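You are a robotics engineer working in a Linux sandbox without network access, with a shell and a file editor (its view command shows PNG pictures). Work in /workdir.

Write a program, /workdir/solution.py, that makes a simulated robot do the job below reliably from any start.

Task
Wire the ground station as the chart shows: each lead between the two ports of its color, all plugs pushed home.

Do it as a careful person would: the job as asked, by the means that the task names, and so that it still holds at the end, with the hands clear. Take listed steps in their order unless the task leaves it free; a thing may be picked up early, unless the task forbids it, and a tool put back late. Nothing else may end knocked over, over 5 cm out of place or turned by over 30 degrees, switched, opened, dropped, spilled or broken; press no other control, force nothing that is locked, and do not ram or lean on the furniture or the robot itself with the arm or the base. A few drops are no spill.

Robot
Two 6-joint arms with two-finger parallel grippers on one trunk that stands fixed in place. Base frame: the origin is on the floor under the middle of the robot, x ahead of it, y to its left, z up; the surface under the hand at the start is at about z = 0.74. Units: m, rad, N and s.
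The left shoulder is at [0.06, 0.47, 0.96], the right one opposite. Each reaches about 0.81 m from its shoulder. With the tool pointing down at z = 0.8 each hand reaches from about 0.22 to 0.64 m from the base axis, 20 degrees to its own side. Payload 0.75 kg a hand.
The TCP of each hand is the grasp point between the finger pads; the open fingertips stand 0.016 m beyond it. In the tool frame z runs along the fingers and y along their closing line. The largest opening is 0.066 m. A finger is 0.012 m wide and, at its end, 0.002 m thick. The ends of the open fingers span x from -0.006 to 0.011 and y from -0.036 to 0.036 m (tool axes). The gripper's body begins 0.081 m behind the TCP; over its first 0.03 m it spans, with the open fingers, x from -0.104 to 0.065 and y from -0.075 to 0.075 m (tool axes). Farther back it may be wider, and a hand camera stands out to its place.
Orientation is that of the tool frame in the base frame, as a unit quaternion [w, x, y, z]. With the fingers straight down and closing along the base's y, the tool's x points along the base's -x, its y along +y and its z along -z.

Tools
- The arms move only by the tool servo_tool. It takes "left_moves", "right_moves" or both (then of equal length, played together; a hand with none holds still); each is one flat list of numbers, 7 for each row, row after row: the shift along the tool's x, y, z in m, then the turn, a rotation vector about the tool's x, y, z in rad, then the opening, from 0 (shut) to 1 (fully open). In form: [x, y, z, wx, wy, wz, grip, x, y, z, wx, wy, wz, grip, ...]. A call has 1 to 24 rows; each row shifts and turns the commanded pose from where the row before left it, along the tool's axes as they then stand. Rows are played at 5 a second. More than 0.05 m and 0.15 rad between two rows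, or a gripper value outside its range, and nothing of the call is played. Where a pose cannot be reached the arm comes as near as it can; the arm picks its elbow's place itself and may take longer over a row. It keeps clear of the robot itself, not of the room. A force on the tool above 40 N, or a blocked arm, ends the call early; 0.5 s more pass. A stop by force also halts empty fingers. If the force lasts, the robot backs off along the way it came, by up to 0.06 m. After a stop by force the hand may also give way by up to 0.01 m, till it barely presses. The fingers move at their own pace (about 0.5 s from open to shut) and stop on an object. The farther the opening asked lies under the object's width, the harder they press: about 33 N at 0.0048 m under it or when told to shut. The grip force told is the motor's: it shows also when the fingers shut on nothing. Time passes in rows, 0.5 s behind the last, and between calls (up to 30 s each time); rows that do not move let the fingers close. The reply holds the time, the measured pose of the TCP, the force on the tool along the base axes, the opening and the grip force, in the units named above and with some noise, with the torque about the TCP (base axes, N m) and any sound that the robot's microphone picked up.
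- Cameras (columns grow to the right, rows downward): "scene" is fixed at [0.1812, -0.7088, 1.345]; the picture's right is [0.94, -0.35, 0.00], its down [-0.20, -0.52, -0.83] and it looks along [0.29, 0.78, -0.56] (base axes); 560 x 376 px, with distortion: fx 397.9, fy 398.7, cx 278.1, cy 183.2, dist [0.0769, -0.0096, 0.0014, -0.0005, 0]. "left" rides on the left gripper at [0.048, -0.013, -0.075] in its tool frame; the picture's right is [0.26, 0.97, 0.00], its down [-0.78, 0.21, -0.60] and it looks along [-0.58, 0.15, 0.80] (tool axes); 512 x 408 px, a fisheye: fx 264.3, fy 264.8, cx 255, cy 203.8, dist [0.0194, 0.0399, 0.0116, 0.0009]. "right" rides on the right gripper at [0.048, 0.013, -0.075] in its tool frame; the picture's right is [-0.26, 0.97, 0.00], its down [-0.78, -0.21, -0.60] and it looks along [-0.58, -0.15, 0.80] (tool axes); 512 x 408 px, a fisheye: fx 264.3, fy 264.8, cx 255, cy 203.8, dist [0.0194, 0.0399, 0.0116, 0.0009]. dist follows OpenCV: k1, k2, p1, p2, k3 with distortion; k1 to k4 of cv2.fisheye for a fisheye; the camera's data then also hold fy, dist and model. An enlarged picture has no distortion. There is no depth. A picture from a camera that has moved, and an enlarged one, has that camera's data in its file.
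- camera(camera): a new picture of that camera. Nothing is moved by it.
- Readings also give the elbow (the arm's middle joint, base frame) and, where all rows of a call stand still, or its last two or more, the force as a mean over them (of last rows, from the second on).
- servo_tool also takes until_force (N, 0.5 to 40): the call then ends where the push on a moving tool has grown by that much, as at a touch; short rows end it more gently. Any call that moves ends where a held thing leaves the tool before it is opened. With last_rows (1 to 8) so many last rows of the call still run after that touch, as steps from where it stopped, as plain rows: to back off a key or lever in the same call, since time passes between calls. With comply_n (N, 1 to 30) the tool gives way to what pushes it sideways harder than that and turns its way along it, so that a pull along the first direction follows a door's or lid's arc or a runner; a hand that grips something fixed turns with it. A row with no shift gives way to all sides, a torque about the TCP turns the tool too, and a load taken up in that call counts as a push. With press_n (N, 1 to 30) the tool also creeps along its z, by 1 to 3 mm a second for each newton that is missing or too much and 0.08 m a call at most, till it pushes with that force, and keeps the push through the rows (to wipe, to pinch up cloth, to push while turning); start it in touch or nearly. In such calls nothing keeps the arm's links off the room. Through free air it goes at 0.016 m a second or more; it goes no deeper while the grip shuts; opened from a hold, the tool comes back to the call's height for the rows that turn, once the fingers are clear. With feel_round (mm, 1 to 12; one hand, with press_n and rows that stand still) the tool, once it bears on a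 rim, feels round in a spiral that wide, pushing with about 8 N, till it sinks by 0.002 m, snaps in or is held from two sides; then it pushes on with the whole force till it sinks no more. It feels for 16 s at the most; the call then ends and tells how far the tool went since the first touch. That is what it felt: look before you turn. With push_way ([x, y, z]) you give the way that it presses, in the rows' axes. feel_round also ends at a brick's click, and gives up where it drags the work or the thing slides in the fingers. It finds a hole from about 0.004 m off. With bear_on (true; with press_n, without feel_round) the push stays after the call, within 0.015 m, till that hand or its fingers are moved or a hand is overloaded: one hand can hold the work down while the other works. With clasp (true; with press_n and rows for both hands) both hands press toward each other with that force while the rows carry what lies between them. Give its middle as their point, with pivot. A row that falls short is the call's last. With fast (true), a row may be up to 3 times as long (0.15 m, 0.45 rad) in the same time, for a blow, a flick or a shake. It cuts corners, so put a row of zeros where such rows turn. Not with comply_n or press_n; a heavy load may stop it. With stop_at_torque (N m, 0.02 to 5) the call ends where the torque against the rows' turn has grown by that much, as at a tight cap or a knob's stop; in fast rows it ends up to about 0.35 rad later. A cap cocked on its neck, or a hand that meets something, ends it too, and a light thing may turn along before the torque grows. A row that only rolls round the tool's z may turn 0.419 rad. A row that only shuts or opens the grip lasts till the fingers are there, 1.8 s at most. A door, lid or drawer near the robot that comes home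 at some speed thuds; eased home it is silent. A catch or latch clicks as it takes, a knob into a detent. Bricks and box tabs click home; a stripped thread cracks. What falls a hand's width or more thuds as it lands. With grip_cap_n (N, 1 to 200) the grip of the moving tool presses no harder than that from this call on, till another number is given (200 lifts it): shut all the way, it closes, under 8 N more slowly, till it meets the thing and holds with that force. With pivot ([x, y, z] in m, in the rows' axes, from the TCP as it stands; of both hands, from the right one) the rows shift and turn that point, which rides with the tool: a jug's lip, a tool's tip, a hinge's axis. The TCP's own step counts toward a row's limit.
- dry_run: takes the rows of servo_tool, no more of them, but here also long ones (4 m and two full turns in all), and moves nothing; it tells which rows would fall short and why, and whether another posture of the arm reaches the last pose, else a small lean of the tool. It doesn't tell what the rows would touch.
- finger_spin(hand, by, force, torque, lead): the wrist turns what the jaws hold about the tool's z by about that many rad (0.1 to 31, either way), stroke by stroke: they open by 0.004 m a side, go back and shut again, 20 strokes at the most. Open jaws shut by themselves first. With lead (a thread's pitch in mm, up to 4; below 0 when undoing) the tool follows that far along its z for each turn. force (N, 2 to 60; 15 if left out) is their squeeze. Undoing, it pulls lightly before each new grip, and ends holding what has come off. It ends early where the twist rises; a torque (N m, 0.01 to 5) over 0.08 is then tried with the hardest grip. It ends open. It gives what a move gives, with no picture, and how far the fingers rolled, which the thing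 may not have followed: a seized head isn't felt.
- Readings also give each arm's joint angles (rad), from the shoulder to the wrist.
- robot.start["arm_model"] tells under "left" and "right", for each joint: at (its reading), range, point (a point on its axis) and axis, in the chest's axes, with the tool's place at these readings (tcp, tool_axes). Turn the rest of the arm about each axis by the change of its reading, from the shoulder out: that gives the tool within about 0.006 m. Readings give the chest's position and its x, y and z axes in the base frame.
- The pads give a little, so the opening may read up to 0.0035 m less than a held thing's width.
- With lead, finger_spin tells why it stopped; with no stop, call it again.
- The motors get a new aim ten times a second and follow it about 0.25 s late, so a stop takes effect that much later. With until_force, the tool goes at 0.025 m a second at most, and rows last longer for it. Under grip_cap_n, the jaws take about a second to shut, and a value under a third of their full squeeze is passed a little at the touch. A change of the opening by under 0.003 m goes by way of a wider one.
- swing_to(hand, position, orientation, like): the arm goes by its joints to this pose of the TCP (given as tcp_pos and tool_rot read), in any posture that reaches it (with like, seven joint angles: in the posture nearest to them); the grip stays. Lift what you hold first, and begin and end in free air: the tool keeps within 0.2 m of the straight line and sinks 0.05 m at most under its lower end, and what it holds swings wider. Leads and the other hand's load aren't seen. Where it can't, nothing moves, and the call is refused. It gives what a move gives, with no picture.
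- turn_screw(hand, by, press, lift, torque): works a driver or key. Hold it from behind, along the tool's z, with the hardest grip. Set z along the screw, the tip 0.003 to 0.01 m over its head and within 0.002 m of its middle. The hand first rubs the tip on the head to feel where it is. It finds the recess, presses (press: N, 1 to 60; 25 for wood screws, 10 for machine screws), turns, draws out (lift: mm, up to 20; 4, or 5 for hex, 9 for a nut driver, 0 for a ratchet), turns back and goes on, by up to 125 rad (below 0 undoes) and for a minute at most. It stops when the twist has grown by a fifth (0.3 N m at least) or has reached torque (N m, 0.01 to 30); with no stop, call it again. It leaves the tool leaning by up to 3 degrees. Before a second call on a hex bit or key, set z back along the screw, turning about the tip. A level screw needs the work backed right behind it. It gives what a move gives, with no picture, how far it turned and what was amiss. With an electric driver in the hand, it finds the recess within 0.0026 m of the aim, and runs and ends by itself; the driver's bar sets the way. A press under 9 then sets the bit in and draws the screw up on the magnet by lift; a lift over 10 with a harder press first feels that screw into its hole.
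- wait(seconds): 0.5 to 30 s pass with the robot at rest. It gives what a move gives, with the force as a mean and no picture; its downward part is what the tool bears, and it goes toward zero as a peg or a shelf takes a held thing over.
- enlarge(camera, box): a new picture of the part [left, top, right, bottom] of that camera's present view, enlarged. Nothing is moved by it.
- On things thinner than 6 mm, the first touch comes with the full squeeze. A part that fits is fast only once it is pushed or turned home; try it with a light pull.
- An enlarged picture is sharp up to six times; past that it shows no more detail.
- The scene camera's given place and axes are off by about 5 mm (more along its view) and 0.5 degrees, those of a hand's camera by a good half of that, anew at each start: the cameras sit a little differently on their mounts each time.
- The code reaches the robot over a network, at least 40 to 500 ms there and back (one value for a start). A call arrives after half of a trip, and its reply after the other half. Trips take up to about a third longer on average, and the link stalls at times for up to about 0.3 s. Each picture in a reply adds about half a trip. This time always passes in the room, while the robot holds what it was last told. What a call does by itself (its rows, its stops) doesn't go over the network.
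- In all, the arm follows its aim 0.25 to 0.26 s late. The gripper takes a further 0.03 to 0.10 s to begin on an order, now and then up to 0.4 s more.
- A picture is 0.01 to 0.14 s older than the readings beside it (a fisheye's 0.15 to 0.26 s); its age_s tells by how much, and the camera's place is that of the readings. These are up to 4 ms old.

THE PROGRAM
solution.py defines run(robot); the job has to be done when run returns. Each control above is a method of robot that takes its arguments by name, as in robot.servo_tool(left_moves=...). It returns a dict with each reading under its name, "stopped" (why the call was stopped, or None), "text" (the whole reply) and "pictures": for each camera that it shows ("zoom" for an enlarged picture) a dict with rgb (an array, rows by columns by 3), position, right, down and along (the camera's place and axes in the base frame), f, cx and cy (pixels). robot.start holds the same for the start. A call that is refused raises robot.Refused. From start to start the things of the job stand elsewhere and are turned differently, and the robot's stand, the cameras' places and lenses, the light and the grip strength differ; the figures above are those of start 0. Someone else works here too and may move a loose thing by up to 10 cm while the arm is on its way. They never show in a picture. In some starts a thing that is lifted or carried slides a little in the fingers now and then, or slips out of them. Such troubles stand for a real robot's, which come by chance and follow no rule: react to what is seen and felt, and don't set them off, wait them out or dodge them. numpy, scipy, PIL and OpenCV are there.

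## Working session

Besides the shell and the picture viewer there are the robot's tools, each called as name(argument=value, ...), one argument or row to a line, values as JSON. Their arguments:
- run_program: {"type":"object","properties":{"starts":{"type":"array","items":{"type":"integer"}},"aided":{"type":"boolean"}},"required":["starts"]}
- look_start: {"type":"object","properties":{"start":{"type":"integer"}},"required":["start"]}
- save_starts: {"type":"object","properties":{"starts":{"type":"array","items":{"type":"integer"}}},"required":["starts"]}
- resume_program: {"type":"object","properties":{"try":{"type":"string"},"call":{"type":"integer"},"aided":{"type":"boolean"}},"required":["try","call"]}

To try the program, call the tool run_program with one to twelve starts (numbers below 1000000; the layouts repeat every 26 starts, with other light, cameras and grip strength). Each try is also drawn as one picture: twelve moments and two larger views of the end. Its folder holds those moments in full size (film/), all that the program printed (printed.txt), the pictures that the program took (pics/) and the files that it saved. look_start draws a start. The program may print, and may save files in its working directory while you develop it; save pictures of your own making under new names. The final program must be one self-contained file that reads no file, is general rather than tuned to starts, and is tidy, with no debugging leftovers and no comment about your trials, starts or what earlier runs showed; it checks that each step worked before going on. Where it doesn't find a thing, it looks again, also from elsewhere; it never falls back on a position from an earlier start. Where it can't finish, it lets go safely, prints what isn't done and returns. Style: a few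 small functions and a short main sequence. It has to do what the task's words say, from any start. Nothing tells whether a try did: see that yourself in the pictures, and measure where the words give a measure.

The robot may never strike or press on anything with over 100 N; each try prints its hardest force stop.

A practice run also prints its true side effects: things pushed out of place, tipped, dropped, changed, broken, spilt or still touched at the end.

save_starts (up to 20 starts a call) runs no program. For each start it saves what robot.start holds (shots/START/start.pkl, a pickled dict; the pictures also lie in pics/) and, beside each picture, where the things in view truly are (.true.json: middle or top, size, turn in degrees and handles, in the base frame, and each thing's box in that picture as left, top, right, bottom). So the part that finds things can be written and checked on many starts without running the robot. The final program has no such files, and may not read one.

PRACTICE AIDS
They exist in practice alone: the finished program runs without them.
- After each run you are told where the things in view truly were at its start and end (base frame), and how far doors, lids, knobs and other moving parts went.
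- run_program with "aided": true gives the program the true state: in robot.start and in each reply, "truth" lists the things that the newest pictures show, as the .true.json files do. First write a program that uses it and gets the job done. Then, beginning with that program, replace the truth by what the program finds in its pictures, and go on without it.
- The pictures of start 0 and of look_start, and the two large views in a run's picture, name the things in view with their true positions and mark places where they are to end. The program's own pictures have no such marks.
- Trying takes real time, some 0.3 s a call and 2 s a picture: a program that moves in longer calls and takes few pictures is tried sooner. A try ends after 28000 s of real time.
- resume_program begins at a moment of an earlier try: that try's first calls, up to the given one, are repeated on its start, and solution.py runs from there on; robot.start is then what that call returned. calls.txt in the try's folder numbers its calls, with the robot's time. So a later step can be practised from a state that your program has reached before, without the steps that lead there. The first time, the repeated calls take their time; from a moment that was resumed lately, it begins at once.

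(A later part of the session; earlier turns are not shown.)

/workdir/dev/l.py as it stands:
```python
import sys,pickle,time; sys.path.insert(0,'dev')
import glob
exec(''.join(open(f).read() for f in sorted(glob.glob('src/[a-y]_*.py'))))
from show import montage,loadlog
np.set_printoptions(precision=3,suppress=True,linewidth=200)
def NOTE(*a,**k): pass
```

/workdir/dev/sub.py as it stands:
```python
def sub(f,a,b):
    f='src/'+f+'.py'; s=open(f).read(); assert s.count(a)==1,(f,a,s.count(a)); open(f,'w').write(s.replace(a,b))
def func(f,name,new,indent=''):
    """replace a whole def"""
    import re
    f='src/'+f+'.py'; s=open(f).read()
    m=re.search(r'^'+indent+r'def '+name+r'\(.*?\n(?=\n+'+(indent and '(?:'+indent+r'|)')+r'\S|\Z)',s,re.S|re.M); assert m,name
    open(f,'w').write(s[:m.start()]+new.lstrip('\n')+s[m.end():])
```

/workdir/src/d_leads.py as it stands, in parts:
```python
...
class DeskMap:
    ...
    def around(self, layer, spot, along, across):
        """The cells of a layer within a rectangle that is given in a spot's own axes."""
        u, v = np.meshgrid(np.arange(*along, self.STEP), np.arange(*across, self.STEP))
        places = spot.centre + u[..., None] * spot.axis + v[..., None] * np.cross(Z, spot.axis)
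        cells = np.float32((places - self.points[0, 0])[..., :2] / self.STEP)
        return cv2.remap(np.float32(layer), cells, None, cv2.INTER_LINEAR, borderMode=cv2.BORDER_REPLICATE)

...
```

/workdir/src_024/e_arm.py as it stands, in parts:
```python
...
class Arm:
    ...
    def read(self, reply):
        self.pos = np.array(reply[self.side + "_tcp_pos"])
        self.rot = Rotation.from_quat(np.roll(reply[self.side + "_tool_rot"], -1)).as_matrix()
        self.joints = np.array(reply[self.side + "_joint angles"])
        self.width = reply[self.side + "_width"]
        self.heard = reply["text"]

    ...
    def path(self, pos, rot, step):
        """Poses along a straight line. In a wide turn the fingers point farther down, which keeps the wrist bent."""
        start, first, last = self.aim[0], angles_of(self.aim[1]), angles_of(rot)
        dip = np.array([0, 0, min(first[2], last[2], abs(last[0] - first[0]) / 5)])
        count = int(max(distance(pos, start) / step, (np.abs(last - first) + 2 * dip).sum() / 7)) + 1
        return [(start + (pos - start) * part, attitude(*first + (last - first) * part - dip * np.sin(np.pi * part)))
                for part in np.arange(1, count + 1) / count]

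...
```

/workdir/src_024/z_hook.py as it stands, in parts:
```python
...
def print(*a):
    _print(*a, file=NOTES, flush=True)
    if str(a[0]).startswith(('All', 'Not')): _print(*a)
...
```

```bash
cd /workdir && cat > dev/ed5.py <<'E'
exec(open('dev/sub.py').read())
func('d_leads','rear_score','''
    def rear_score(self, spot):
        """How clearly a dark boot follows on the rear of a body, with its cable behind it or another that may hide it."""
        body = np.median(self.around(self.brightness, spot, (-0.008, 0.008), (-0.004, 0.004)))
        boot = np.percentile(self.around(self.brightness, spot, (-0.026, -0.014), (-0.005, 0.005)), 15)
        own, other = (self.around(masks[spot.colour], spot, (-0.045, -0.028), (-width, width)).max(0).mean()
                      for masks, width in ((self.masks, 0.016), (self.others, 0.007)))
        return (1 - boot / body) * min(1, 0.25 + 2 * own + 0.5 * other)
''','    ')
E
python3 dev/ed5.py; python3 dev/y5.py | cut -c1-200
cat > dev/y6.py <<'E'
import glob,re,os,sys,collections
import numpy as np
rows=[]
for r in sorted(sum([glob.glob(f'runs/{p}_*') for p in sys.argv[1:]],[])):
    f=r+'/notes.txt' if os.path.exists(r+'/notes.txt') else r+'/printed.txt'
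    L=open(f).read().split('\n'); idx=[i for i,l in enumerate(L) if ' handle ' in l]+[len(L)]
    for a,b in zip(idx,idx[1:]): rows.append((os.path.basename(r),L[a:b]))
print('crowded picks')
for r,B in rows:
    if 'crowded=True' in B[0] and not any(' tug ' in l for l in B) and 'arm=None' not in B[0] and len(B)>2:
        print(' ',r,B[0][:70],[l[:50] for l in B if l[:1].isalpha() and not l.startswith(('All','Not'))])
print('held offsets')
H=[]
for r,B in rows:
    k=[i for i,l in enumerate(B) if ' shut ' in l]
    if k and not any(' tug ' in l for l in B):
        F=[l for l in B[k[0]:] if ' fit q' in l and re.search(r'w=1[01]\.',l)]
        if F:
            v=np.array([[float(x) for x in re.search(r'tool=\[(.*?)\]',l)[1].split()+re.search(r'yaw_pitch=\[(.*?)\]',l)[1].split()] for l in F])
            tr=[l[:45] for l in B if l[:1].isalpha() and not l.startswith(('All','Not'))]
            pushes=[float(re.search(r'push=(\S+)',l)[1]) for l in B if ' push ' in l and 'snap' in l]
            H.append((r,B[0][:5],v[0],v[-1],tr,sum(' before ' in l for l in B),pushes))
A=np.array([h[2] for h in H]); print(len(A),np.percentile(A,[1,5,50,95,99],axis=0).round(1))
for h in H:
    if h[4] or h[5]>1 or abs(h[2][0])>5: print(' ',*h)
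print(collections.Counter(h[6][0] for h in H if h[6]))
E
python3 dev/y6.py 021 022 024 025
```

```text
Counter({'hit': 2020, 'miss': 23}) 4733
miss 22 37 1012 blue [0.319 0.133 0.746] 
miss 22 37 1095 blue [0.319 0.133 0.746] 
miss 22 45 450 yellow [0.333 0.35  0.746]  [n=129 dark=0.46 rs=0.35 w=[0.  9.7 0. ]] [n=285 dark=0.80 rs=0.80 w=[5.2 6.7 0. ]]
miss 22 49 1513 green [ 0.244 -0.136  0.746] 
miss 22 49 1610 green [ 0.244 -0.136  0.746]  [n=159 dark=0.67 rs=0.67 w=[2.1 9.2 0. ]]
miss 24 31 466 yellow [0.337 0.207 0.746]  [n=135 dark=0.30 rs=0.07 w=[0. 9. 0.]]
miss 24 35 594 green [0.284 0.254 0.746]  [n=115 dark=0.27 rs=0.27 w=[2.  8.9 0. ]] [n=78 dark=-0.05 rs=-0.04 w=[0.  8.  1.6]]
miss 24 48 459 yellow [0.459 0.316 0.746]  [n=113 dark=0.39 rs=0.39 w=[0. 8. 0.]] [n=73 dark=0.33 rs=0.14 w=[0.  8.2 0. ]] [n=135 dark=0.35 rs=0.35 w=[0.  9.2 0. ]]
miss 24 48 615 yellow [0.409 0.336 0.746]  [n=204 dark=0.58 rs=0.15 w=[ 0.  10.2  0. ]] [n=201 dark=0.53 rs=0.13 w=[ 0.  10.8  0. ]]
miss 24 48 1280 red [0.492 0.238 0.754]  [n=334 dark=0.07 rs=0.07 w=[ 4.9 14.3  0. ]] [n=249 dark=0.53 rs=0.13 w=[ 0.  12.8  3.2]] [n=422 dark=0.35 rs=0.35 w=[ 3.2 17.4  0. ]]
miss 24 49 844 green [ 0.231 -0.112  0.746] 
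miss 24 74 753 yellow [0.412 0.335 0.747]  [n=97 dark=0.28 rs=0.28 w=[4.3 8.  0. ]] [n=228 dark=0.37 rs=0.37 w=[0.  7.9 0. ]] [n=137 dark=0.73 rs=0.73 w=[3.2 9.2 0. ]]
miss 25 10 153 red [0.458 0.056 0.746]  [n=404 dark=0.81 rs=0.20 w=[ 0.  16.5  0. ]]
miss 25 10 231 red [0.458 0.056 0.746]  [n=432 dark=0.82 rs=0.20 w=[ 0.  16.6  0. ]] [n=96 dark=0.51 rs=0.13 w=[0.  7.7 0. ]]
miss 25 10 384 blue [ 0.313 -0.104  0.746]  [n=90 dark=-0.25 rs=-0.06 w=[0.  4.7 0. ]] [n=57 dark=0.07 rs=0.02 w=[0. 8. 0.]] [n=91 dark=0.04 rs=0.01 w=[0.  6.1 0. ]]
miss 25 25 331 red [ 0.396 -0.099  0.746]  [n=272 dark=0.38 rs=0.38 w=[2.  7.4 0. ]] [n=120 dark=0.65 rs=0.36 w=[0.  9.3 0. ]] [n=265 dark=0.18 rs=0.18 w=[3.  8.4 0. ]] [n=221 dark=0.11 rs=0.11 w=[4. 
miss 25 25 408 red [ 0.406 -0.082  0.746]  [n=183 dark=0.32 rs=0.08 w=[0.  7.1 0. ]] [n=131 dark=-0.16 rs=-0.04 w=[0.  8.9 0. ]]
miss 25 25 488 red [ 0.406 -0.082  0.746]  [n=169 dark=0.14 rs=0.04 w=[0.  7.2 0. ]] [n=98 dark=-0.15 rs=-0.04 w=[0. 7. 0.]]
miss 25 25 568 red [ 0.406 -0.082  0.746]  [n=183 dark=0.25 rs=0.06 w=[0. 7. 0.]] [n=137 dark=-0.15 rs=-0.04 w=[0.  8.3 0. ]]
miss 25 25 651 red [ 0.406 -0.082  0.746]  [n=155 dark=0.08 rs=0.02 w=[0.  8.1 0. ]] [n=113 dark=-0.17 rs=-0.04 w=[0.  7.1 0. ]]
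miss 25 25 732 red [ 0.406 -0.082  0.746]  [n=169 dark=0.16 rs=0.04 w=[0.  7.1 0. ]] [n=118 dark=-0.16 rs=-0.04 w=[0.  8.5 0. ]]
miss 25 49 794 blue [0.432 0.154 0.747]  [n=131 dark=0.40 rs=0.40 w=[2.2 8.8 0. ]]
miss 25 7 426 red [0.402 0.187 0.747]  [n=89 dark=0.09 rs=0.02 w=[0.  5.1 3.2]]
crowded picks
  021_start14  636 handle colour=yellow at=[0.407 0.146 0.746] port=RECEIVERAV arm=l ['the yellow lead did not lie to hand where it had b']
  021_start14  775 handle colour=yellow at=[0.408 0.144 0.746] port=RECEIVERAV arm=l ['the yellow plug is not in the fingers']
  021_start18  395 handle colour=yellow at=[0.381 -0.098 0.747] port=RECORDERIN arm= []
  021_start21  924 handle colour=blue at=[0.301 0.032 0.746] port=POWERB arm=right a []
  022_start43  212 handle colour=red at=[0.398 0.222 0.746] port=RECEIVERDC arm=left []
  022_start49  651 handle colour=blue at=[0.507 0.069 0.746] port=POWERB arm=left aw ['the blue lead did not lie to hand where it had bee']
  022_start49  782 handle colour=blue at=[0.506 0.069 0.746] port=POWERB arm=left aw ['the blue lead did not lie to hand where it had bee']
  022_start49 1081 handle colour=blue at=[0.506 0.070 0.746] port=POWERB arm=left aw ['the blue lead did not lie to hand where it had bee']
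  022_start49 1349 handle colour=blue at=[0.506 0.071 0.746] port=POWERB arm=left aw ['the blue lead did not lie to hand where it had bee']
  024_start25  383 handle colour=red at=[0.405 -0.083 0.746] port=POWERA arm=left aw []
  024_start31  623 handle colour=yellow at=[0.334 0.195 0.747] port=RECEIVERAV arm=l []
  024_start45  578 handle colour=red at=[0.411 -0.083 0.747] port=POWERA arm=left aw []
  024_start45 1236 handle colour=green at=[0.341 0.025 0.746] port=RECORDEROUT arm=r []
  024_start48  775 handle colour=yellow at=[0.402 0.327 0.747] port=RECEIVERAV arm=l []
  024_start48 1467 handle colour=green at=[0.339 0.185 0.746] port=RECORDEROUT arm=l []
  024_start48 1555 handle colour=red at=[0.381 0.179 0.747] port=RECEIVERDC arm=left []
  024_start74 1102 handle colour=green at=[0.332 0.213 0.746] port=RECORDEROUT arm=l []
  025_start18  708 handle colour=yellow at=[0.355 -0.063 0.747] port=RECORDERIN arm= []
  025_start38  241 handle colour=red at=[0.389 -0.082 0.747] port=POWERA arm=left bo ['the red plug sits badly in the fingers']
  025_start38 1110 handle colour=yellow at=[0.414 0.223 0.747] port=RECEIVERAV arm=l []
  025_start48 1073 handle colour=green at=[0.404 0.011 0.747] port=RECORDEROUT arm=r []
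  025_start49  596 handle colour=yellow at=[0.378 0.114 0.747] port=RECEIVERAV arm=l []
  025_start49  869 handle colour=blue at=[0.418 0.162 0.746] port=POWERB arm=left bo []
  025_start49  951 handle colour=yellow at=[0.415 -0.169 0.746] port=RECORDERIN arm= ['the yellow lead did not lie to hand where it had b']
  025_start49 1003 handle colour=yellow at=[0.415 -0.169 0.746] port=RECORDERIN arm= ['the yellow lead did not lie to hand where it had b']
  025_start49 1189 handle colour=yellow at=[0.415 -0.169 0.746] port=RECORDERIN arm= ['the yellow lead did not lie to hand where it had b']
  025_start49 1525 handle colour=yellow at=[0.415 -0.170 0.746] port=RECORDERIN arm= ['from close by, the yellow plug did not lie to hand']
  025_start49 1711 handle colour=yellow at=[0.394 -0.132 0.746] port=RECORDERIN arm= ['the yellow plug sits badly in the fingers']
  025_start7  366 handle colour=red at=[0.390 0.181 0.746] port=RECEIVERDC arm=left ['the red plug is not in the fingers']
  025_start7  654 handle colour=red at=[0.394 0.187 0.747] port=RECEIVERDC arm=left ['the red lead did not lie to hand where it had been']
  025_start7 1267 handle colour=blue at=[0.405 0.086 0.746] port=POWERB arm=left bo []
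  025_start74  420 handle colour=yellow at=[0.399 0.118 0.747] port=RECEIVERAV arm=l []
held offsets
360 [[-3.8 -1.4 -4.  -1.6 -3.2]
 [-2.5 -1.  -2.7 -1.3 -1.4]
 [ 0.4  0.3 -1.2 -0.1  0.2]
 [ 3.2  1.7  0.   1.2  2.3]
 [ 7.5  2.1  2.2  1.7  2.8]]
  021_start1  104  [ 6.5  0.5 -1.7  1.6  0.7] [ 7.6  1.1 -2.3  1.6  1.2] ['the yellow plug sits badly in the fingers'] 0 []
  021_start1  164  [ 0.6  0.2 -1.1  0.1 -0.1] [ 1.7  0.7 -1.3  0.3 -0. ] [] 4 [10.0]
  021_start1  244  [-1.2  0.2 -0.2  1.   0.2] [-2.2 -0.3 -0.   0.4  0.1] [] 4 [10.0]
  021_start1  322  [-1.3  1.  -0.9  0.1  0.2] [-1.2  0.4 -1.   0.1  0. ] [] 4 [7.5]
  021_start1  401  [ 1.4  0.5 -0.2 -0.8  2.3] [ 1.  -0.2  0.1 -0.7  2.2] [] 4 [10.0]
  021_start1  482  [ 4.4 -0.  -1.3 -0.2  0.2] [ 5.6  0.8 -1.5  0.5  0.3] [] 4 [7.5]
  021_start1  560  [ 1.7  0.1 -1.6 -0.7 -0.5] [ 2.2  0.4 -1.3  0.2 -0.5] [] 4 [12.5]
  021_start1  727  [ 1.   0.2 -1.8 -0.2 -0.9] [ 0.2 -0.8 -1.5 -0.5 -0.3] [] 8 [7.5]
  021_start1  830  [ 1.2  0.3 -1.3  1.2  0.1] [ 1.2 -0.2 -1.5  0.7 -0.3] [] 4 [15.0]
  021_start12  208  [-0.3  1.  -1.6 -0.7 -1.1] [ 0.1  0.1 -1.6 -1.1 -1.1] [] 4 [10.0]
  021_start12  352  [-0.3 -0.8 -1.8 -0.3  0.3] [-0.5  0.3 -1.7  0.1  0.6] [] 4 [7.5]
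  021_start12  429  [ 1.6 -1.  -0.2  0.7 -0.4] [ 1.9  0.  -0.6  0.8 -0.5] [] 4 [15.0]
  021_start12  659  [ 0.2 -0.5 -0.9  0.1 -0.2] [-0.7  0.5 -0.8  0.3 -0.1] [] 4 [10.0]
  021_start12  736  [-1.1  0.6 -1.3  0.7  1.1] [-1.3  0.2 -1.1  0.3  0.8] [] 4 [7.5]
  021_start12  813  [ 1.8  1.1 -2.3  0.5  0.3] [ 1.6  0.2 -1.7 -0.2  0.5] [] 4 [7.5]
  021_start12  889  [ 1.5  0.8 -2.4 -1.1  2. ] [ 2.4 -0.1 -1.6 -1.3  2.6] [] 4 [10.0]
  021_start12  970  [-3.  -0.8 -2.4 -1.1 -5.9] [-2.5  0.2 -2.3 -0.5 -6.2] [] 4 [12.5]
  021_start14  153  [ 0.7  0.8 -0.7 -0.6 -0.9] [ 1.1  0.5 -1.1 -0.   2.5] [] 4 [7.5]
  021_start14  237  [ 0.5 -0.4 -1.3 -0.3 -1.6] [-0.8  0.2 -1.  -0.7 -2. ] [] 4 [12.5]
  021_start14  321  [ 0.5  0.7 -0.9  0.2  1. ] [ 1.2  0.6 -0.8  0.5  1.1] [] 4 [10.0]
  021_start14  400  [ 0.6 -0.4 -0.6 -0.5 -0.2] [-0.7  0.1 -0.4 -0.7 -0.2] [] 4 [10.0]
  021_start14  978  [ 1.9 -0.3 -0.9 -0.2  0.3] [ 0.3  0.5 -0.7 -0.8  0.1] [] 4 [10.0]
  021_start14 1055  [ 0.2  0.5 -0.4  0.4 -0.1] [ 0.5  0.1 -0.7  0.4 -0.3] [] 4 [7.5]
  021_start14 1135  [-1.4 -0.  -0.4 -0.8  1.5] [-2.7  0.  -0.1 -0.9  1.5] [] 4 [10.0]
  021_start14 1215  [-3.2  0.9 -0.7  0.2  0.2] [-4.  -0.2 -0.4  0.1 -0.2] [] 4 [10.0]
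  021_start18  101  [ 5.9  0.  -0.4  1.5  4.2] [6.4 1.  0.  1.4 4.3] [] 4 [7.5]
  021_start18  183  [ 3.9 -0.2 -0.6 -0.2 -0.7] [ 4.7  0.4 -0.8  0.3 -0.2] [] 4 [15.0]
  021_start18  395  [-0.9  0.6  1.2 -0.4 -5.7] [-1.3  0.1  1.2 -0.8 -5.8] [] 4 [10.0]
  021_start18  479  [ 1.6  0.5 -2.9  0.6 -0.3] [ 0.8  0.3 -2.2 -0.2 -0.6] [] 4 [7.5]
  021_start18  563  [ 0.6  0.7 -1.5  0.5  1.6] [-0.   0.2 -0.9 -0.2  1.8] [] 4 [10.0]
  021_start18  645  [ 1.5 -0.1 -1.   0.3 -0.5] [ 2.7  0.4 -0.8  0.8 -0.6] [] 4 [7.5]
  021_start18  817  [ 1.6  0.2 -1.7 -0.3  0.8] [ 0.9 -0.2 -1.4 -0.6  0.7] [] 4 [7.5]
  021_start18 1138  [-1.7 -0.  -1.2 -0.2  0.5] [-0.9 -0.  -1.5 -0.1  0. ] [] 4 [7.5]
  021_start20  158  [ 0.   1.  -1.6  0.7  0.2] [-1.   0.7 -1.7  0.5  0.5] [] 4 [7.5]
  021_start20  232  [ 1.2  0.1 -0.1 -0.8  1.3] [ 0.9  0.5 -0.3 -0.5  1.2] [] 4 [10.0]
  021_start20  376  [-0.1  0.9 -0.9 -0.2 -0.3] [-0.5  0.5 -1.   0.2 -0.2] [] 4 [7.5]
  021_start20  452  [-1.5 -0.5 -1.1 -0.1  1.6] [-1.7  0.7 -1.5 -0.3  1.6] [] 4 [10.0]
  021_start20  534  [-0.8 -0.2 -0.6  0.5  0.1] [-0.4  0.2 -0.7 -0.2  0.3] [] 4 [10.0]
  021_start20  702  [ 2.9  0.7 -1.  -0.5  0.4] [ 2.2  0.7 -1.4  0.1  0.5] [] 4 [7.5]
  021_start20  778  [ 0.1 -0.3 -0.3 -0.4  0.2] [ 0.4  0.4 -0.7 -1.   0.3] [] 4 [7.5]
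  021_start20  863  [ 0.7  0.7 -0.8  0.7  1.6] [-0.8  0.6 -0.8  0.7  1.7] [] 4 [10.0]
  021_start21  217  [ 3.4  0.1 -2.   0.  -0. ] [ 2.4  0.3 -1.4 -0.2 -0.5] [] 4 [10.0]
  021_start21  362  [ 0.8 -0.1 -1.5 -0.7  0.8] [ 1.   0.5 -1.5 -0.3  3.5] [] 4 [7.5]
  021_start21  507  [-2.6  1.1 -2.1  0.5  1.3] [-2.8  0.4 -2.  -0.1  0.9] [] 4 [7.5]
  021_start21  591  [ 0.9  0.9 -0.1 -0.8  2.3] [ 1.  -0.3 -0.7 -1.1  2.6] [] 4 [10.0]
  021_start21  672  [-0.7  1.  -0.8 -1.   1.9] [-0.7 -0.2 -0.7 -1.2  2.4] [] 4 [7.5]
  021_start21  924  [ 1.   0.2 -2.  -1.2  2.3] [ 1.4  0.3 -1.5 -0.6  2. ] [] 4 [10.0]
  021_start21 1089  [-1.1  1.  -1.  -0.6  1.3] [-0.8  0.  -1.2 -0.9  1.3] [] 4 [10.0]
  021_start21 1172  [ 0.4  0.4 -1.3  0.8  0.8] [ 0.5  0.2 -1.3  0.3  0.5] [] 4 [15.0]
  021_start4  108  [ 1.7  2.1 -1.3  0.7  0.3] [ 1.   0.5 -1.1  0.3  0. ] [] 4 [10.0]
  021_start4  184  [-1.8 -1.  -0.3 -1.   0.1] [-2.3  0.2 -0.5 -0.2 -1.4] [] 4 [7.5]
  021_start4  340  [-0.2 -0.2 -1.5  0.9  0.3] [-2.1  0.3 -1.9 -0.2  3.4] [] 4 [10.0]
  021_start4  421  [ 1.2 -1.  -1.  -1.2 -0.2] [ 1.   0.3 -1.2 -0.9  0.1] [] 4 [12.5]
  021_start4  504  [ 0.6 -1.1 -0.6  0.1  1. ] [-0.1  0.2 -0.3 -0.5  1.2] [] 4 [10.0]
  021_start4  587  [ 0.1  1.5 -0.8  1.3 -0.1] [-0.4  0.5 -0.8  1.  -0.2] [] 4 [7.5]
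  021_start4  669  [ 1.3  0.2 -0.8 -1.   1.9] [-0.7  0.4 -0.4 -0.   1.6] [] 4 [10.0]
  021_start4  847  [ 2.4  0.4 -0.2  1.1  2.2] [ 0.4  0.4 -0.3  0.5  2. ] [] 4 [7.5]
  021_start7  265  [ 1.1  0.7 -1.8  0.3 -0. ] [ 2.1  0.6 -1.4  0.4 -0.1] [] 4 [10.0]
  021_start7  341  [-2.8  0.3 -1.   0.5 -0.7] [-3.2  0.6 -0.9  0.3 -0.7] [] 4 [12.5]
  021_start7  558  [ 0.7  1.3  2.3 -0.   0.5] [ 0.1  0.5  2.6 -0.1 -0. ] [] 4 [7.5]
  021_start7  723  [ 0.2  0.2 -0.7 -0.5 -0.3] [-0.3  0.6 -0.4 -0.2 -0.8] [] 4 [10.0]
  021_start7  882  [-0.6  0.5 -0.9  1.   0.4] [-0.3  0.5 -1.7  0.6  0.7] [] 4 [10.0]
  021_start7  969  [-3.   0.8 -1.  -0.4 -0.8] [-4.1  0.2 -0.8 -0.3 -1. ] [] 4 [7.5]
  021_start7 1139  [-0.1  0.2 -1.6  0.   0. ] [ 0.7  0.6 -1.4  0.3  0.1] [] 4 [7.5]
  021_start7 1220  [ 0.3  1.  -1.2  0.7 -0.5] [-0.9  0.3 -0.6 -0.  -0.5] [] 4 [12.5]
  021_start7 1304  [ 0.   0.9 -1.2  0.1 -0.3] [ 0.1  0.3 -0.9  0.4 -0.5] [] 4 [10.0]
  022_start28  158  [-1.   0.3 -1.4  0.4  0.7] [-1.5  1.  -2.  -0.1  3.7] [] 4 [7.5]
  022_start28  244  [ 1.9  3.5 -0.3  5.4 -1.8] [ 0.3  0.7  1.   0.5 -1.9] ['the port RECEIVER AV did not show in front of'] 0 []
  022_start28  327  [ 0.1  1.2 -0.4  0.8  0.8] [ 0.1  0.3 -0.4  0.4  0.6] [] 4 [7.5]
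  022_start28  413  [ 0.5  1.4 -0.4 -0.3  0.1] [ 0.2  0.8 -0.6  0.1 -0.2] [] 4 [10.0]
  022_start28  495  [ 0.5 -0.7 -1.2 -1.3  1.2] [-0.4  0.2 -1.3 -1.3  1. ] [] 4 [10.0]
  022_start28  575  [ 0.7  2.1 -0.9  0.9  0.6] [ 0.5  0.9 -0.8  0.6  0.5] [] 4 [7.5]
  022_start28  658  [-0.4 -0.6 -0.1 -0.3 -1.1] [-0.8  0.1 -0.7 -0.7 -1.2] [] 4 [12.5]
  022_start28  743  [-1.   1.8 -0.6  0.6  0.3] [-1.6  0.9 -1.   0.3  0.4] [] 4 [12.5]
  022_start28  916  [ 2.3 -0.4 -0.4  0.7  0.1] [ 1.7  0.3 -0.3 -0.1  0.2] [] 4 [12.5]
  022_start29  101  [-3.1  1.8 -0.8  0.2 -0. ] [-3.7  0.3 -0.9  0.1 -0.1] [] 4 [10.0]
  022_start29  181  [-0.  -1.  -2.2  0.2 -0.5] [-0.8  0.4 -2.3 -0.3 -0.9] [] 4 [10.0]
  022_start29  263  [ 0.1  2.2 -0.6  0.9  1.3] [-0.1  0.3 -0.4  0.6  1. ] [] 4 [7.5]
  022_start29  340  [-2.1 -0.8 -1.3  0.2  2.8] [-3.5  0.3 -0.7 -0.5  2.6] [] 4 [12.5]
  022_start29  415  [ 0.7 -0.4 -1.2 -0.1 -0.3] [-1.3  0.7 -0.9 -0.3 -0.4] [] 4 [12.5]
  022_start29  499  [-3.7  1.9 -0.5  0.4 -0.5] [-4.5  0.5 -1.2  0.2 -1.8] [] 4 [10.0]
  022_start29  575  [-1.4 -1.5 -1.  -1.4 -0.5] [-2.2  0.1 -0.8 -1.7 -0.5] [] 4 [15.0]
  022_start29  753  [ 0.9  0.3 -2.7 -0.2 -0.1] [-0.7  0.5 -2.2  0.1 -0.6] [] 4 [12.5]
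  022_start32  205  [-1.3  0.3 -1.2  0.9 -0.5] [-2.1  0.3 -0.7  0.9 -0.4] [] 4 [5.0]
  022_start32  281  [ 1.9 -0.3 -1.3 -0.1 -0.5] [ 1.3  0.4 -1.5  0.6 -0.3] [] 4 [7.5]
  022_start32  363  [-3.3 -0.2 -1.9  0.3 -0.2] [-3.4 -0.  -1.7 -0.  -0.4] [] 4 [10.0]
  022_start32  442  [ 0.5 -0.2 -1.1  1.1  1.6] [-0.8  0.1 -0.3  1.1  1.5] [] 4 [2.5]
  022_start32  516  [ 0.  -0.6 -0.1  1.3 -0.6] [-0.2  0.3 -0.2  0.7 -1. ] [] 4 [10.0]
  022_start32  604  [ 0.6  0.  -1.4 -0.2  0.1] [ 1.1  0.  -1.4 -0.4  0.1] [] 4 [7.5]
  022_start32  683  [-2.  -0.2 -1.3  0.6  0.2] [-1.5 -0.  -1.1 -0.   0.4] [] 4 [10.0]
  022_start32  763  [-1.2 -0.8 -1.4  1.1 -0.4] [-2.5  0.3 -1.5  0.8 -0.6] [] 4 [12.5]
  022_start35  203  [ 0.2  0.8 -2.1 -0.5 -0.5] [-1.2  0.6 -1.8 -0.2 -0.8] [] 4 [10.0]
  022_start35  343  [-0.5  0.9 -0.4  0.7  0.3] [ 0.2  0.1 -0.1  0.5 -0.1] [] 4 [10.0]
  022_start35  618  [-0.4  0.5 -1.4 -0.1 -0.3] [ 0.5  0.5 -1.3  0.1 -0.2] [] 4 [10.0]
  022_start35  817  [-0.4 -0.3 -0.9 -1.   2.2] [-1.4 -0.1 -0.1 -1.1  2.5] [] 4 [10.0]
  022_start35  959  [ 4.9 -0.4 -1.6 -0.8 -0.8] [ 4.1  0.  -1.7 -1.3 -0.4] [] 4 [12.5]
  022_start35 1045  [-0.9  0.8 -1.7  0.2  0. ] [-1.7 -0.1 -1.5 -0.4 -0.5] [] 4 [12.5]
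  022_start35 1364  [ 1.8  1.1 -1.5 -1.2  0.7] [ 1.9  0.3 -1.3 -0.3  0.6] [] 4 [10.0]
  022_start35 1441  [-1.1  0.  -1.7 -0.8 -0.5] [-1.8 -0.1 -1.4 -0.8 -0.4] [] 4 [10.0]
  022_start37  271  [-0.9 -1.2  0.8 -2.8  2.6] [ 1.   0.  -0.5 -0.4  0.6] [] 4 [10.0]
  022_start37  356  [-0.2  0.6 -1.8  0.8 -0.1] [-1.3  0.6 -1.9  0.7 -0.4] [] 4 [10.0]
  022_start37  432  [ 0.2  0.3 -2.3 -0.1 -1.2] [-0.6  0.9 -2.6  0.2 -0.9] [] 4 [7.5]
  022_start37  582  [ 2.4 -0.5 -0.9  1.1  1. ] [ 2.9  0.  -0.6  0.1  1.3] [] 4 [12.5]
  022_start37  667  [ 0.2 -0.7 -2.2 -1.5  1.5] [-0.3  0.4 -2.1 -1.   1.4] [] 4 [10.0]
  022_start37  749  [ 0.4 -0.8 -0.6 -0.8  1.2] [ 1.2 -0.3 -0.1 -1.   1.6] [] 4 [10.0]
  022_start37 1015  [ 0.9 -1.4 -0.8 -0.9  1.5] [-0.5 -0.  -0.7 -0.5  1.1] [] 4 [7.5]
  022_start37 1239  [ 0.5  0.4 -2.1 -1.   0.6] [-0.4  0.4 -1.8 -0.5  0.7] [] 4 [10.0]
  022_start41  101  [ 6.8  1.3 -1.6  2.9 -1.1] [ 7.8  1.  -1.5  2.5 -0.8] ['the yellow plug sits badly in the fingers'] 0 []
  022_start41  161  [-2.5  1.3 -1.1  1.2  0. ] [-2.1  0.3 -0.8  0.7  0.1] [] 4 [10.0]
  022_start41  239  [-0.3  0.   0.3 -1.6  2. ] [-1.4  0.3 -0.2 -0.6  5.6] [] 4 [7.5]
  022_start41  323  [ 2.   1.3 -0.9  0.8  1.8] [ 0.7  0.1 -1.   0.2  1.5] [] 4 [10.0]
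  022_start41  403  [ 2.5 -0.1 -0.7 -0.6  1. ] [ 1.3  0.2 -0.3 -0.5  4.7] [] 4 [7.5]
  022_start41  484  [ 0.3  1.7 -0.5  0.9  1.3] [0.8 0.5 0.2 0.8 1.3] [] 4 [7.5]
  022_start41  559  [ 0.6  2.  -0.8  0.1  0.8] [ 1.2  0.3 -0.3  0.5  0.7] [] 4 [10.0]
  022_start41  723  [ 0.9 -0.1 -0.4 -0.1 -0.4] [ 0.1  0.4 -0.5 -0.5 -0.6] [] 4 [5.0]
  022_start41  899  [-0.2  1.5 -1.4 -0.3 -0.3] [ 0.8  0.9 -1.7  0.  -0.3] [] 4 [15.0]
  022_start42  101  [ 0.4  1.7 -1.1 -1.3  1.5] [ 0.3  0.7 -1.2 -0.9  1. ] [] 4 [10.0]
  022_start42  184  [ 0.5  0.2 -1.7 -0.8 -1.2] [ 1.5  1.  -1.6 -0.4 -1.4] [] 4 [10.0]
  022_start42  267  [-2.3  1.6 -0.8 -1.4  1.1] [-2.3  1.1 -1.1 -0.8  0.8] [] 4 [10.0]
  022_start42  348  [ 3.3  0.8 -0.9 -0.9  0.9] [ 2.5 -0.  -0.9 -1.   1. ] [] 4 [7.5]
  022_start42  431  [-0.5  0.3 -1.5 -0.5 -2.2] [ 0.9  0.4 -1.3 -0.2 -1.8] [] 4 [10.0]
  022_start42  510  [-0.8  0.3 -0.8 -1.4  0.3] [ 0.1  0.5 -1.1 -0.5  0.5] [] 4 [12.5]
  022_start42  589  [ 0.1  0.5 -1.   0.4  0.2] [ 1.1  0.7 -1.2  0.3  0.1] [] 4 [7.5]
  022_start42  761  [ 3.1  0.6 -0.9  0.4 -0.7] [ 2.7 -0.3 -1.4 -0.4 -0.4] [] 4 [12.5]
  022_start43  212  [ 0.6 -0.7 -0.9 -0.7 -1. ] [ 1.6  0.9 -1.5  0.   2.8] [] 4 [10.0]
  022_start43  296  [-1.8 -0.4 -1.9 -0.1 -0.6] [-1.4  0.6 -2.  -0.3  1.4] [] 4 [10.0]
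  022_start43  379  [-0.2  1.2 -0.3  1.3  0.5] [-0.3 -0.  -0.1 -0.1  2.2] [] 4 [7.5]
  022_start43  462  [-1.5 -0.3 -1.7 -1.3 -0.8] [-0.8  0.6 -2.  -0.2 -0.7] [] 4 [10.0]
  022_start43  626  [-0.   1.4 -2.2 -0.9 -0.1] [ 0.9  0.8 -1.6 -0.3  4.1] [] 4 [10.0]
  022_start43  716  [ 1.6  1.2 -1.5 -1.2  1.8] [ 1.6 -0.3 -1.1 -1.1  1.8] [] 4 [7.5]
  022_start43  799  [ 0.6  1.1 -1.5  0.5 -0. ] [ 0.9 -0.3 -1.8 -0.5  0.2] [] 4 [10.0]
  022_start43  879  [-2.1 -0.1 -0.8 -0.4  0.2] [-0.8 -0.1 -0.9 -0.3 -0.1] [] 4 [10.0]
  022_start45  162  [ 0.3 -0.7 -1.   0.7  0.7] [ 0.3  0.4 -0.7  0.3  0.7] [] 4 [7.5]
  022_start45  237  [ 0.3 -0.9 -1.6 -0.3  0.1] [ 1.2  0.  -1.7 -0.6 -0.1] [] 4 [12.5]
  022_start45  521  [1.5 0.6 0.  0.3 0.7] [1.1 0.3 0.3 0.5 0.9] [] 4 [7.5]
  022_start45  598  [ 1.1 -0.8 -1.8 -0.1  0.8] [ 1.9 -0.2 -1.3 -0.6  1.2] [] 4 [7.5]
  022_start45  678  [ 2.5 -0.7 -1.3 -0.1  0.5] [ 3.1 -0.  -1.4 -0.7  1.2] [] 4 [10.0]
  022_start45  759  [ 2.3 -0.  -0.7  0.  -0.2] [ 1.   0.3 -1.   0.3 -0. ] [] 4 [10.0]
  022_start45  836  [ 2.3 -1.8 -1.6 -1.   0.2] [ 0.5  0.2 -1.8 -0.2 -0.4] [] 4 [10.0]
  022_start45  923  [-0.4  0.3 -0.5  1.   0.6] [-1.9  0.2 -0.4  0.8  0.6] [] 4 [7.5]
  022_start48  150  [ 8.6  1.3 -1.4  1.8 -0.2] [ 8.6  1.3 -1.4  1.8 -0.2] ['the red plug sits badly in the fingers'] 0 []
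  022_start48  237  [ 2.6  1.4  5.5  0.7 -0.1] [3.4 0.6 5.3 1.  0.2] [] 4 [12.5]
  022_start48  326  [ 1.3 -0.6 -0.8  0.1  0.8] [ 0.2 -0.1 -1.  -0.6  0.7] [] 4 [10.0]
  022_start48  404  [-2.7  0.9 -1.2 -0.2 -0.4] [-4.   0.4 -0.9 -0.1  2.8] [] 4 [7.5]
  022_start48  637  [ 1.1  1.4 -0.3  0.9  0.8] [1.6 0.6 0.2 0.7 0.9] [] 4 [7.5]
  022_start48  716  [ 1.1 -0.6 -1.5 -0.5  0.2] [-1.  -0.1 -1.4 -0.9  0. ] [] 4 [7.5]
  022_start48  806  [ 1.1 -0.8 -1.4 -0.3 -0.1] [-0.6 -0.1 -1.3 -0.8 -0.2] [] 4 [10.0]
  022_start48  901  [ 1.5  2.  -0.7 -0.4 -1.4] [ 1.   0.2 -0.8  0.  -1.2] [] 4 [7.5]
  022_start48  977  [ 0.7  2.2  0.   0.9 -1.8] [ 1.1  0.4 -0.1  0.6 -1.5] [] 4 [7.5]
  022_start49  197  [ 2.7 -0.1 -1.9 -1.7  0.4] [ 2.6  0.  -1.6 -1.1  0.2] [] 4 [10.0]
  022_start49  288  [-0.7  0.3 -2.7  0.1  0.3] [-0.1  0.2 -3.5  0.2  0.5] [] 4 [7.5]
  022_start49  372  [ 0.9  0.4 -2.1  0.7  0.6] [ 1.6  0.3 -1.9  0.2  1.4] ['the blue plug did not snap into POWER B'] 8 [10.0]
  022_start49  840  [ 0.1  0.9 -1.9  0.5 -1.2] [-0.9 -0.  -1.3 -0.2 -1.2] [] 4 [12.5]
  022_start49 1002  [ 1.9  0.3 -2.3  0.9  1.1] [ 3.3  0.7 -2.4  0.6  1.1] [] 4 [10.0]
  022_start49 1149  [ 2.1  1.6 -3.1 -0.2  0.4] [ 2.   0.9 -2.6  0.2  0.6] [] 8 [7.5]
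  022_start49 1710  [-1.8  1.1 -1.9 -0.   1.1] [-2.4  0.1 -1.6 -0.8  0.9] [] 4 [7.5]
  022_start50  273  [ 1.4  0.9 -1.2 -1.1  2.8] [ 1.4  0.1 -1.  -1.3  2.9] [] 4 [10.0]
  022_start50  455  [ 1.3  1.1 -2.7 -0.2 -0.6] [ 1.9  0.2 -2.6 -0.4 -0.5] [] 4 [10.0]
  022_start50  656  [ 1.1 -0.4 -2.1 -0.2 -0.3] [ 0.7  0.5 -2.   0.  -0.6] [] 4 [10.0]
  022_start50  742  [-0.   1.  -0.9 -0.9  1.9] [ 0.  -0.3 -0.9 -0.7  5.8] [] 4 [10.0]
  022_start50  909  [ 0.5 -0.7 -2.5  0.   0.2] [ 0.5  0.3 -2.   0.2  0.1] [] 4 [10.0]
  022_start50  989  [ 2.5 -0.8 -2.7  0.7 -0.1] [ 2.9  0.5 -2.5  0.2  3.4] [] 4 [10.0]
  022_start50 1070  [ 1.6  1.1 -1.2 -0.9 -0.5] [ 2.2 -0.1 -0.7 -1.2  0.1] [] 4 [5.0]
  022_start50 1152  [-1.7 -0.3 -1.8 -1.5  0.1] [-1.   0.1 -1.9 -0.9  9.1] [] 8 [15.0]
  024_start35  766  [ 1.  -0.1 -1.7 -1.4 -0.9] [ 0.3 -0.1 -1.1 -0.9  0.1] [] 4 [7.5]
  024_start48  392  [-7.7  0.2 -0.6  0.8 -1.3] [-7.7  0.2 -0.6  0.8 -1.3] ['the red plug sits badly in the fingers'] 0 []
  024_start48  775  [ 6.4  0.1 -4.1 -5.1  0.1] [ 2.6  0.3 -0.4  1.3  0.1] [] 1 [7.5]
  024_start48  859  [10.  -1.  -2.1 -0.8  2.6] [10.  -1.  -2.1 -0.8  2.6] ['the green plug sits badly in the fingers'] 0 []
  025_start10  952  [ 8.7  0.2 -1.4 -1.  -2.2] [ 8.7  0.2 -1.4 -1.  -2.2] ['the red plug sits badly in the fingers'] 0 []
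  025_start38  241  [-1.2  1.2 -5.4 -1.5 -0. ] [-1.2  1.2 -5.4 -1.5 -0. ] ['the red plug sits badly in the fingers'] 0 []
  025_start38  580  [-1.7 -0.3 -1.9  0.2 -0.8] [-2.8 -0.3 -0.9  0.2  2. ] ['the yellow plug did not snap into RECORDER IN'] 6 []
  025_start38  779  [-1.5 -0.2 -1.6 -1.3 -0.1] [-1.3 -0.1 -1.4 -0.2  3. ] ['the yellow plug did not snap into RECORDER IN'] 6 []
  025_start49  101  [ 6.5  0.1 -3.3  1.7  0.8] [ 7.4  0.7 -3.2  1.3  0.2] ['the yellow plug sits badly in the fingers'] 0 []
  025_start49 1711  [ 1.8  0.2 -4.8 -0.6 -0.5] [ 1.8  0.2 -4.8 -0.6 -0.5] ['the yellow plug sits badly in the fingers'] 0 []
  025_start7  366  [ 11.7   1.1 -11.3  -1.3  -6.7] [ 11.7   1.1 -11.3  -1.3  -6.7] ['the red plug is not in the fingers'] 0 []
Counter({10.0: 146, 7.5: 132, 12.5: 41, 5.0: 17, 15.0: 9, 2.5: 1, 17.5: 1})
```

```bash
cd /workdir && sed -n '/^ 580 handle/,/^ 670/p' runs/025_start38/notes.txt | cut -c1-170 | head -60; sed -n '/^1522 handle/,/^1603/p' runs/025_start38/notes.txt | cut -c1-170 | grep -v down
```

```text
 580 handle colour=yellow at=[0.381 -0.140 0.747] port=RECORDERIN arm=right bold=False crowded=False pinned=0.00
 586   fit q=0.78 tool=[-6.2 -1.7 -35.8] yaw_pitch=[2.1 5.2] w=25.90 true=([0.38, -0.135, 0.746], -126.0, 90)
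 589   fit q=0.80 tool=[0.9 0.6 -13.0] yaw_pitch=[-0.6 -1.9] w=25.90 true=([0.38, -0.135, 0.746], -126.0, 90)
 593   down at=[0.8 -1.2 2.5] turn=[-0.3 0.1 -0.1] F=[-1.0 -1.8 0.9]
 594   down at=[0.8 -0.8 2.2] turn=[-0.2 -0.0 -0.1] F=[-2.6 -3.0 4.6]
 595   down at=[0.8 -0.7 2.2] turn=[-0.2 -0.1 -0.3] F=[-5.6 -2.6 7.4]
 598  shut at=[0.8 -0.0 1.9] slant=-0.00 w=10.80
 601   fit q=0.76 tool=[-1.7 -0.3 -1.9] yaw_pitch=[0.2 -0.8] w=10.80 true=([0.366, -0.131, 0.774], -127.0, 89)
 608   fit q=0.76 tool=[-2.8 -0.1 -1.0] yaw_pitch=[-0.1 -0.8] w=10.80 true=([0.483, -0.036, 0.779], -105.0, 87)
 608 line score=0.60 turn=[0.0 -2.0 1.3] off=[1.9 -0.6 1.6] hole=[0.0 -0.6 0.2]
 612 before err=[-1.0 0.2 1.1] F[-3.1 -3.5 0.9] w10.8  true [0.503, -0.04, 0.782] -95.0 89
 613 push err=[1.1 -0.5 -0.6] push=0.00 F[-2.6 -1.9 0.0] w10.8  true [0.505, -0.041, 0.78] -95.0 89
 614 push err=[2.7 0.2 0.3] push=0.00 F[-2.3 -2.1 0.7] w10.8  true [0.506, -0.04, 0.781] -94.0 89
 615 push err=[3.2 0.4 0.2] push=0.00 F[-3.4 -3.7 0.3] w10.8  true [0.507, -0.04, 0.781] -94.0 89
 616 push err=[5.4 0.4 -0.2] push=2.50 F[-4.8 -2.1 0.5] w10.8  true [0.509, -0.04, 0.781] -95.0 89
 617 push err=[7.1 0.5 -0.2] push=2.50 F[-5.1 -3.9 0.9] w10.8  true [0.511, -0.04, 0.78] -95.0 89
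 618 push err=[8.7 0.4 -0.4] push=2.50 F[-6.1 -5.1 1.9] w10.8  true [0.512, -0.04, 0.78] -94.0 89
 619 push err=[9.4 0.7 -0.3] push=2.50 F[-8.3 -5.9 2.2] w10.8  true [0.513, -0.04, 0.78] -95.0 89
 620 push err=[10.4 0.4 -0.3] push=5.00 F[-10.6 -6.5 2.9] w10.8  true [0.514, -0.04, 0.78] -94.0 89
 621 push err=[11.6 0.4 -0.8] push=7.50 F[-13.6 -5.6 3.6] w10.8  true [0.515, -0.04, 0.78] -93.0 89
 622 push err=[11.8 0.5 -0.8] push=10.00 F[-14.9 -8.4 2.9] w10.8  true [0.515, -0.04, 0.78] -93.0 89
 623 push err=[12.1 0.3 -0.7] push=12.50 F[-16.7 -6.4 2.8] w10.8  true [0.516, -0.04, 0.78] -92.0 89
 624 push err=[12.6 0.6 -0.9] push=15.00 F[-22.3 -10.7 5.0] w10.8  true [0.516, -0.04, 0.78] -91.0 89
 625 push err=[12.8 0.6 -0.9] push=17.50 F[-22.2 -7.2 -1.6] w10.8  true [0.516, -0.04, 0.78] -91.0 90
 630   fit q=0.76 tool=[-2.5 0.0 -1.4] yaw_pitch=[-0.1 -0.8] w=10.80 true=([0.482, -0.037, 0.78], -95.0, 89)
 630 line score=0.69 turn=[-0.0 0.0 0.0] off=[3.1 0.2 1.2] hole=[0.0 -0.4 0.2]
 634 before err=[-3.4 -0.2 0.1] F[-2.3 -2.5 0.8] w10.8  true [0.5, -0.041, 0.781] -95.0 89
 635 push err=[0.1 -1.0 -0.0] push=0.00 F[-2.3 -2.9 1.3] w10.8  true [0.503, -0.041, 0.781] -96.0 89
 636 push err=[3.3 -0.2 0.1] push=0.00 F[-3.5 -2.6 0.5] w10.8  true [0.506, -0.04, 0.781] -97.0 88
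 637 push err=[4.8 0.2 -0.4] push=0.00 F[-4.2 -3.8 1.1] w10.8  true [0.508, -0.04, 0.781] -95.0 89
 638 push err=[5.9 0.7 -0.5] push=0.00 F[-5.4 -4.8 2.2] w10.8  true [0.509, -0.04, 0.781] -97.0 88
 639 push err=[9.0 0.2 -0.7] push=2.50 F[-7.4 -4.6 1.4] w10.8  true [0.512, -0.04, 0.78] -94.0 89
 640 push err=[10.4 0.4 -0.5] push=2.50 F[-9.7 -6.7 3.7] w10.8  true [0.513, -0.04, 0.781] -96.0 88
 641 push err=[10.9 0.2 -0.7] push=2.50 F[-4.1 2.6 -0.6] w10.8  true [0.514, -0.04, 0.781] -95.0 89
 642 push err=[11.6 0.7 -0.8] push=5.00 F[-11.2 -7.7 4.1] w10.8  true [0.515, -0.04, 0.78] -95.0 89
 643 push err=[12.6 0.2 -0.7] push=7.50 F[-15.5 -10.3 4.3] w10.8  true [0.515, -0.04, 0.781] -95.0 89
 644 push err=[13.1 0.5 -1.0] push=10.00 F[-19.7 -9.6 4.8] w10.8  true [0.516, -0.04, 0.78] -94.0 89
 645 push err=[13.1 0.4 -1.1] push=12.50 F[-12.6 -3.3 0.7] w10.8  true [0.516, -0.04, 0.78] -93.0 89
 646 push err=[13.2 0.4 -1.1] push=15.00 F[-22.7 -11.6 0.3] w10.8  true [0.516, -0.04, 0.78] -93.0 89
 647 push err=[13.3 0.5 -0.9] push=17.50 F[-22.5 -11.1 -6.1] w10.8  true [0.516, -0.04, 0.78] -93.0 89
 653   fit q=0.76 tool=[-2.8 -0.1 -1.3] yaw_pitch=[-0.0 -1.1] w=10.80 true=([0.483, -0.036, 0.78], -97.0, 88)
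 653 line score=0.76 turn=[0.0 -0.4 0.1] off=[2.6 -0.2 1.5] hole=[0.0 -0.2 0.0]
 657 before err=[-1.5 -1.2 -1.4] F[-1.9 -4.1 0.6] w10.8  true [0.502, -0.041, 0.779] -96.0 89
 658 push err=[0.5 -0.4 -0.3] push=0.00 F[-2.1 -2.9 -0.1] w10.8  true [0.504, -0.041, 0.778] -96.0 89
 659 push err=[1.8 0.5 -1.1] push=0.00 F[-2.9 -1.7 0.7] w10.8  true [0.505, -0.04, 0.777] -96.0 89
 660 push err=[1.9 0.4 -0.7] push=0.00 F[-3.7 -2.1 0.2] w10.8  true [0.505, -0.04, 0.778] -96.0 89
 661 push err=[2.0 1.3 -0.4] push=2.50 F[-6.1 -2.7 -0.3] w10.8  true [0.505, -0.039, 0.779] -95.0 89
 662 push err=[2.0 1.3 -0.3] push=5.00 F[-3.9 1.2 -1.0] w10.8  true [0.506, -0.039, 0.779] -95.0 89
 663 push err=[3.2 0.7 0.7] push=7.50 F[-11.9 -3.7 2.6] w10.8  true [0.507, -0.039, 0.78] -93.0 89
 664 push err=[8.7 -0.2 1.1] push=10.00 F[-5.7 -0.1 0.0] w10.8  true [0.512, -0.04, 0.78] -89.0 90
 665 push err=[10.8 -0.1 1.2] push=10.00 F[-11.4 -5.9 2.7] w10.8  true [0.514, -0.04, 0.78] -89.0 90
 666 push err=[11.8 0.0 1.2] push=10.00 F[-14.9 -7.5 5.6] w10.8  true [0.515, -0.04, 0.78] -90.0 90
 667 push err=[12.9 0.2 0.9] push=12.50 F[-21.5 -10.8 6.3] w10.8  true [0.516, -0.04, 0.78] -90.0 90
 668 push err=[13.3 0.4 0.7] push=15.00 F[-24.5 -11.4 7.3] w11.0  true [0.516, -0.04, 0.78] -88.0 90
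 669 push err=[13.6 0.4 0.7] push=17.50 F[-23.5 -9.4 5.2] w10.8  true [0.517, -0.04, 0.78] -87.0 91
 674   fit q=0.76 tool=[-2.4 0.4 -1.2] yaw_pitch=[0.1 0.2] w=10.80 true=([0.483, -0.035, 0.779], -89.0, 90)
 674 line score=0.81 turn=[-0.0 1.5 0.1] off=[2.3 -0.4 2.7] hole=[0.0 0.2 0.4]
 678 before err=[-1.6 -0.1 1.2] F[-2.6 -2.2 0.6] w10.8  true [0.501, -0.04, 0.782] -97.0 89
 679 push err=[0.3 0.0 -0.2] push=0.00 F[-2.3 -1.7 0.3] w10.8  true [0.504, -0.04, 0.783] -95.0 89
 680 push err=[2.2 0.6 0.1] push=0.00 F[-3.7 -3.3 1.5] w10.8  true [0.505, -0.039, 0.783] -95.0 89
1522 handle colour=yellow at=[0.442 -0.049 0.747] port=RECORDERIN arm=left bold=False crowded=False pinned=0.00
1528   fit q=0.84 tool=[-3.1 5.7 -37.0] yaw_pitch=[0.0 -4.3] w=25.60 true=([0.434, -0.046, 0.747], -149.0, 85)
1534   fit q=0.89 tool=[-0.0 -1.6 -15.2] yaw_pitch=[0.6 -0.2] w=25.60 true=([0.434, -0.046, 0.747], -149.0, 85)
1543  shut at=[-0.3 -1.7 0.2] slant=-0.00 w=11.00
1546   fit q=0.78 tool=[0.0 1.2 -0.1] yaw_pitch=[0.0 0.9] w=11.00 true=([0.423, -0.033, 0.77], -149.0, 85)
1553   fit q=0.76 tool=[-0.7 0.5 -0.6] yaw_pitch=[-0.1 0.5] w=11.00 true=([0.484, -0.043, 0.781], -91.0, 91)
1553 line score=0.87 turn=[0.0 1.3 1.8] off=[1.5 -1.5 1.5] hole=[0.0 -0.2 -0.2]
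1557 before err=[-3.2 -1.3 0.0] F[-3.5 4.3 0.4] w11.0  true [0.501, -0.041, 0.781] -91.0 89
1558 push err=[-1.7 -1.4 -0.8] push=0.00 F[-4.2 5.3 0.7] w11.0  true [0.502, -0.042, 0.78] -91.0 89
1559 push err=[-1.2 -1.1 -0.6] push=0.00 F[1.4 -0.4 -1.5] w11.0  true [0.503, -0.041, 0.78] -91.0 89
1560 push err=[2.0 1.1 0.1] push=2.50 F[-3.2 1.1 -1.3] w11.0  true [0.506, -0.039, 0.781] -91.0 89
1561 push err=[4.7 0.1 -0.9] push=2.50 F[-6.7 6.7 1.3] w11.0  true [0.509, -0.04, 0.78] -90.0 89
1562 push err=[8.2 0.1 -0.9] push=2.50 F[-7.8 7.0 2.9] w11.0  true [0.512, -0.04, 0.78] -90.0 90
1563 push err=[9.8 -0.3 -0.6] push=2.50 F[-11.2 10.7 4.4] w11.0  true [0.514, -0.04, 0.78] -90.0 89
1564 push err=[10.3 -0.4 -0.6] push=2.50 F[-12.7 11.6 5.5] w11.0  true [0.514, -0.04, 0.78] -91.0 89
1565 push err=[10.8 -0.3 -0.8] push=5.00 F[-6.9 3.6 -0.7] w11.0  true [0.515, -0.04, 0.78] -91.0 89
1566 push err=[10.9 -0.2 -0.8] push=7.50 F[-10.4 5.6 -4.0] w11.0  true [0.515, -0.04, 0.78] -91.0 89
1567 push err=[11.0 -0.1 -0.8] push=10.00 F[-12.6 6.5 -4.5] w11.0  true [0.515, -0.04, 0.78] -91.0 89
1568 push err=[11.9 0.1 -0.9] push=12.50 F[-11.7 5.7 -7.1] w11.0  true [0.516, -0.04, 0.78] -91.0 90
1569 push err=[15.3 0.2 -1.1] push=15.00 F[-19.5 13.1 -5.5] w11.0 snap true [0.519, -0.04, 0.78] -91.0 90
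1570 push err=[15.7 -0.8 -1.6] push=15.00 F[-31.2 21.7 9.4] w11.0  true [0.519, -0.04, 0.78] -89.0 90
1575   fit q=0.89 tool=[3.1 5.2 -24.5] yaw_pitch=[0.2 3.0] w=65.90 true=([0.519, -0.04, 0.78], -89.0, 90)
1575 seated port=RECORDERIN off=[-3.7 6.7 -3.3]
1575 label score=0.86 rise=[-0.0 0.0 -0.2]
1603 handle colour=red at=[0.312 0.048 0.746] port=POWERA arm=left bold=False crowded=False pinned=0.04
```

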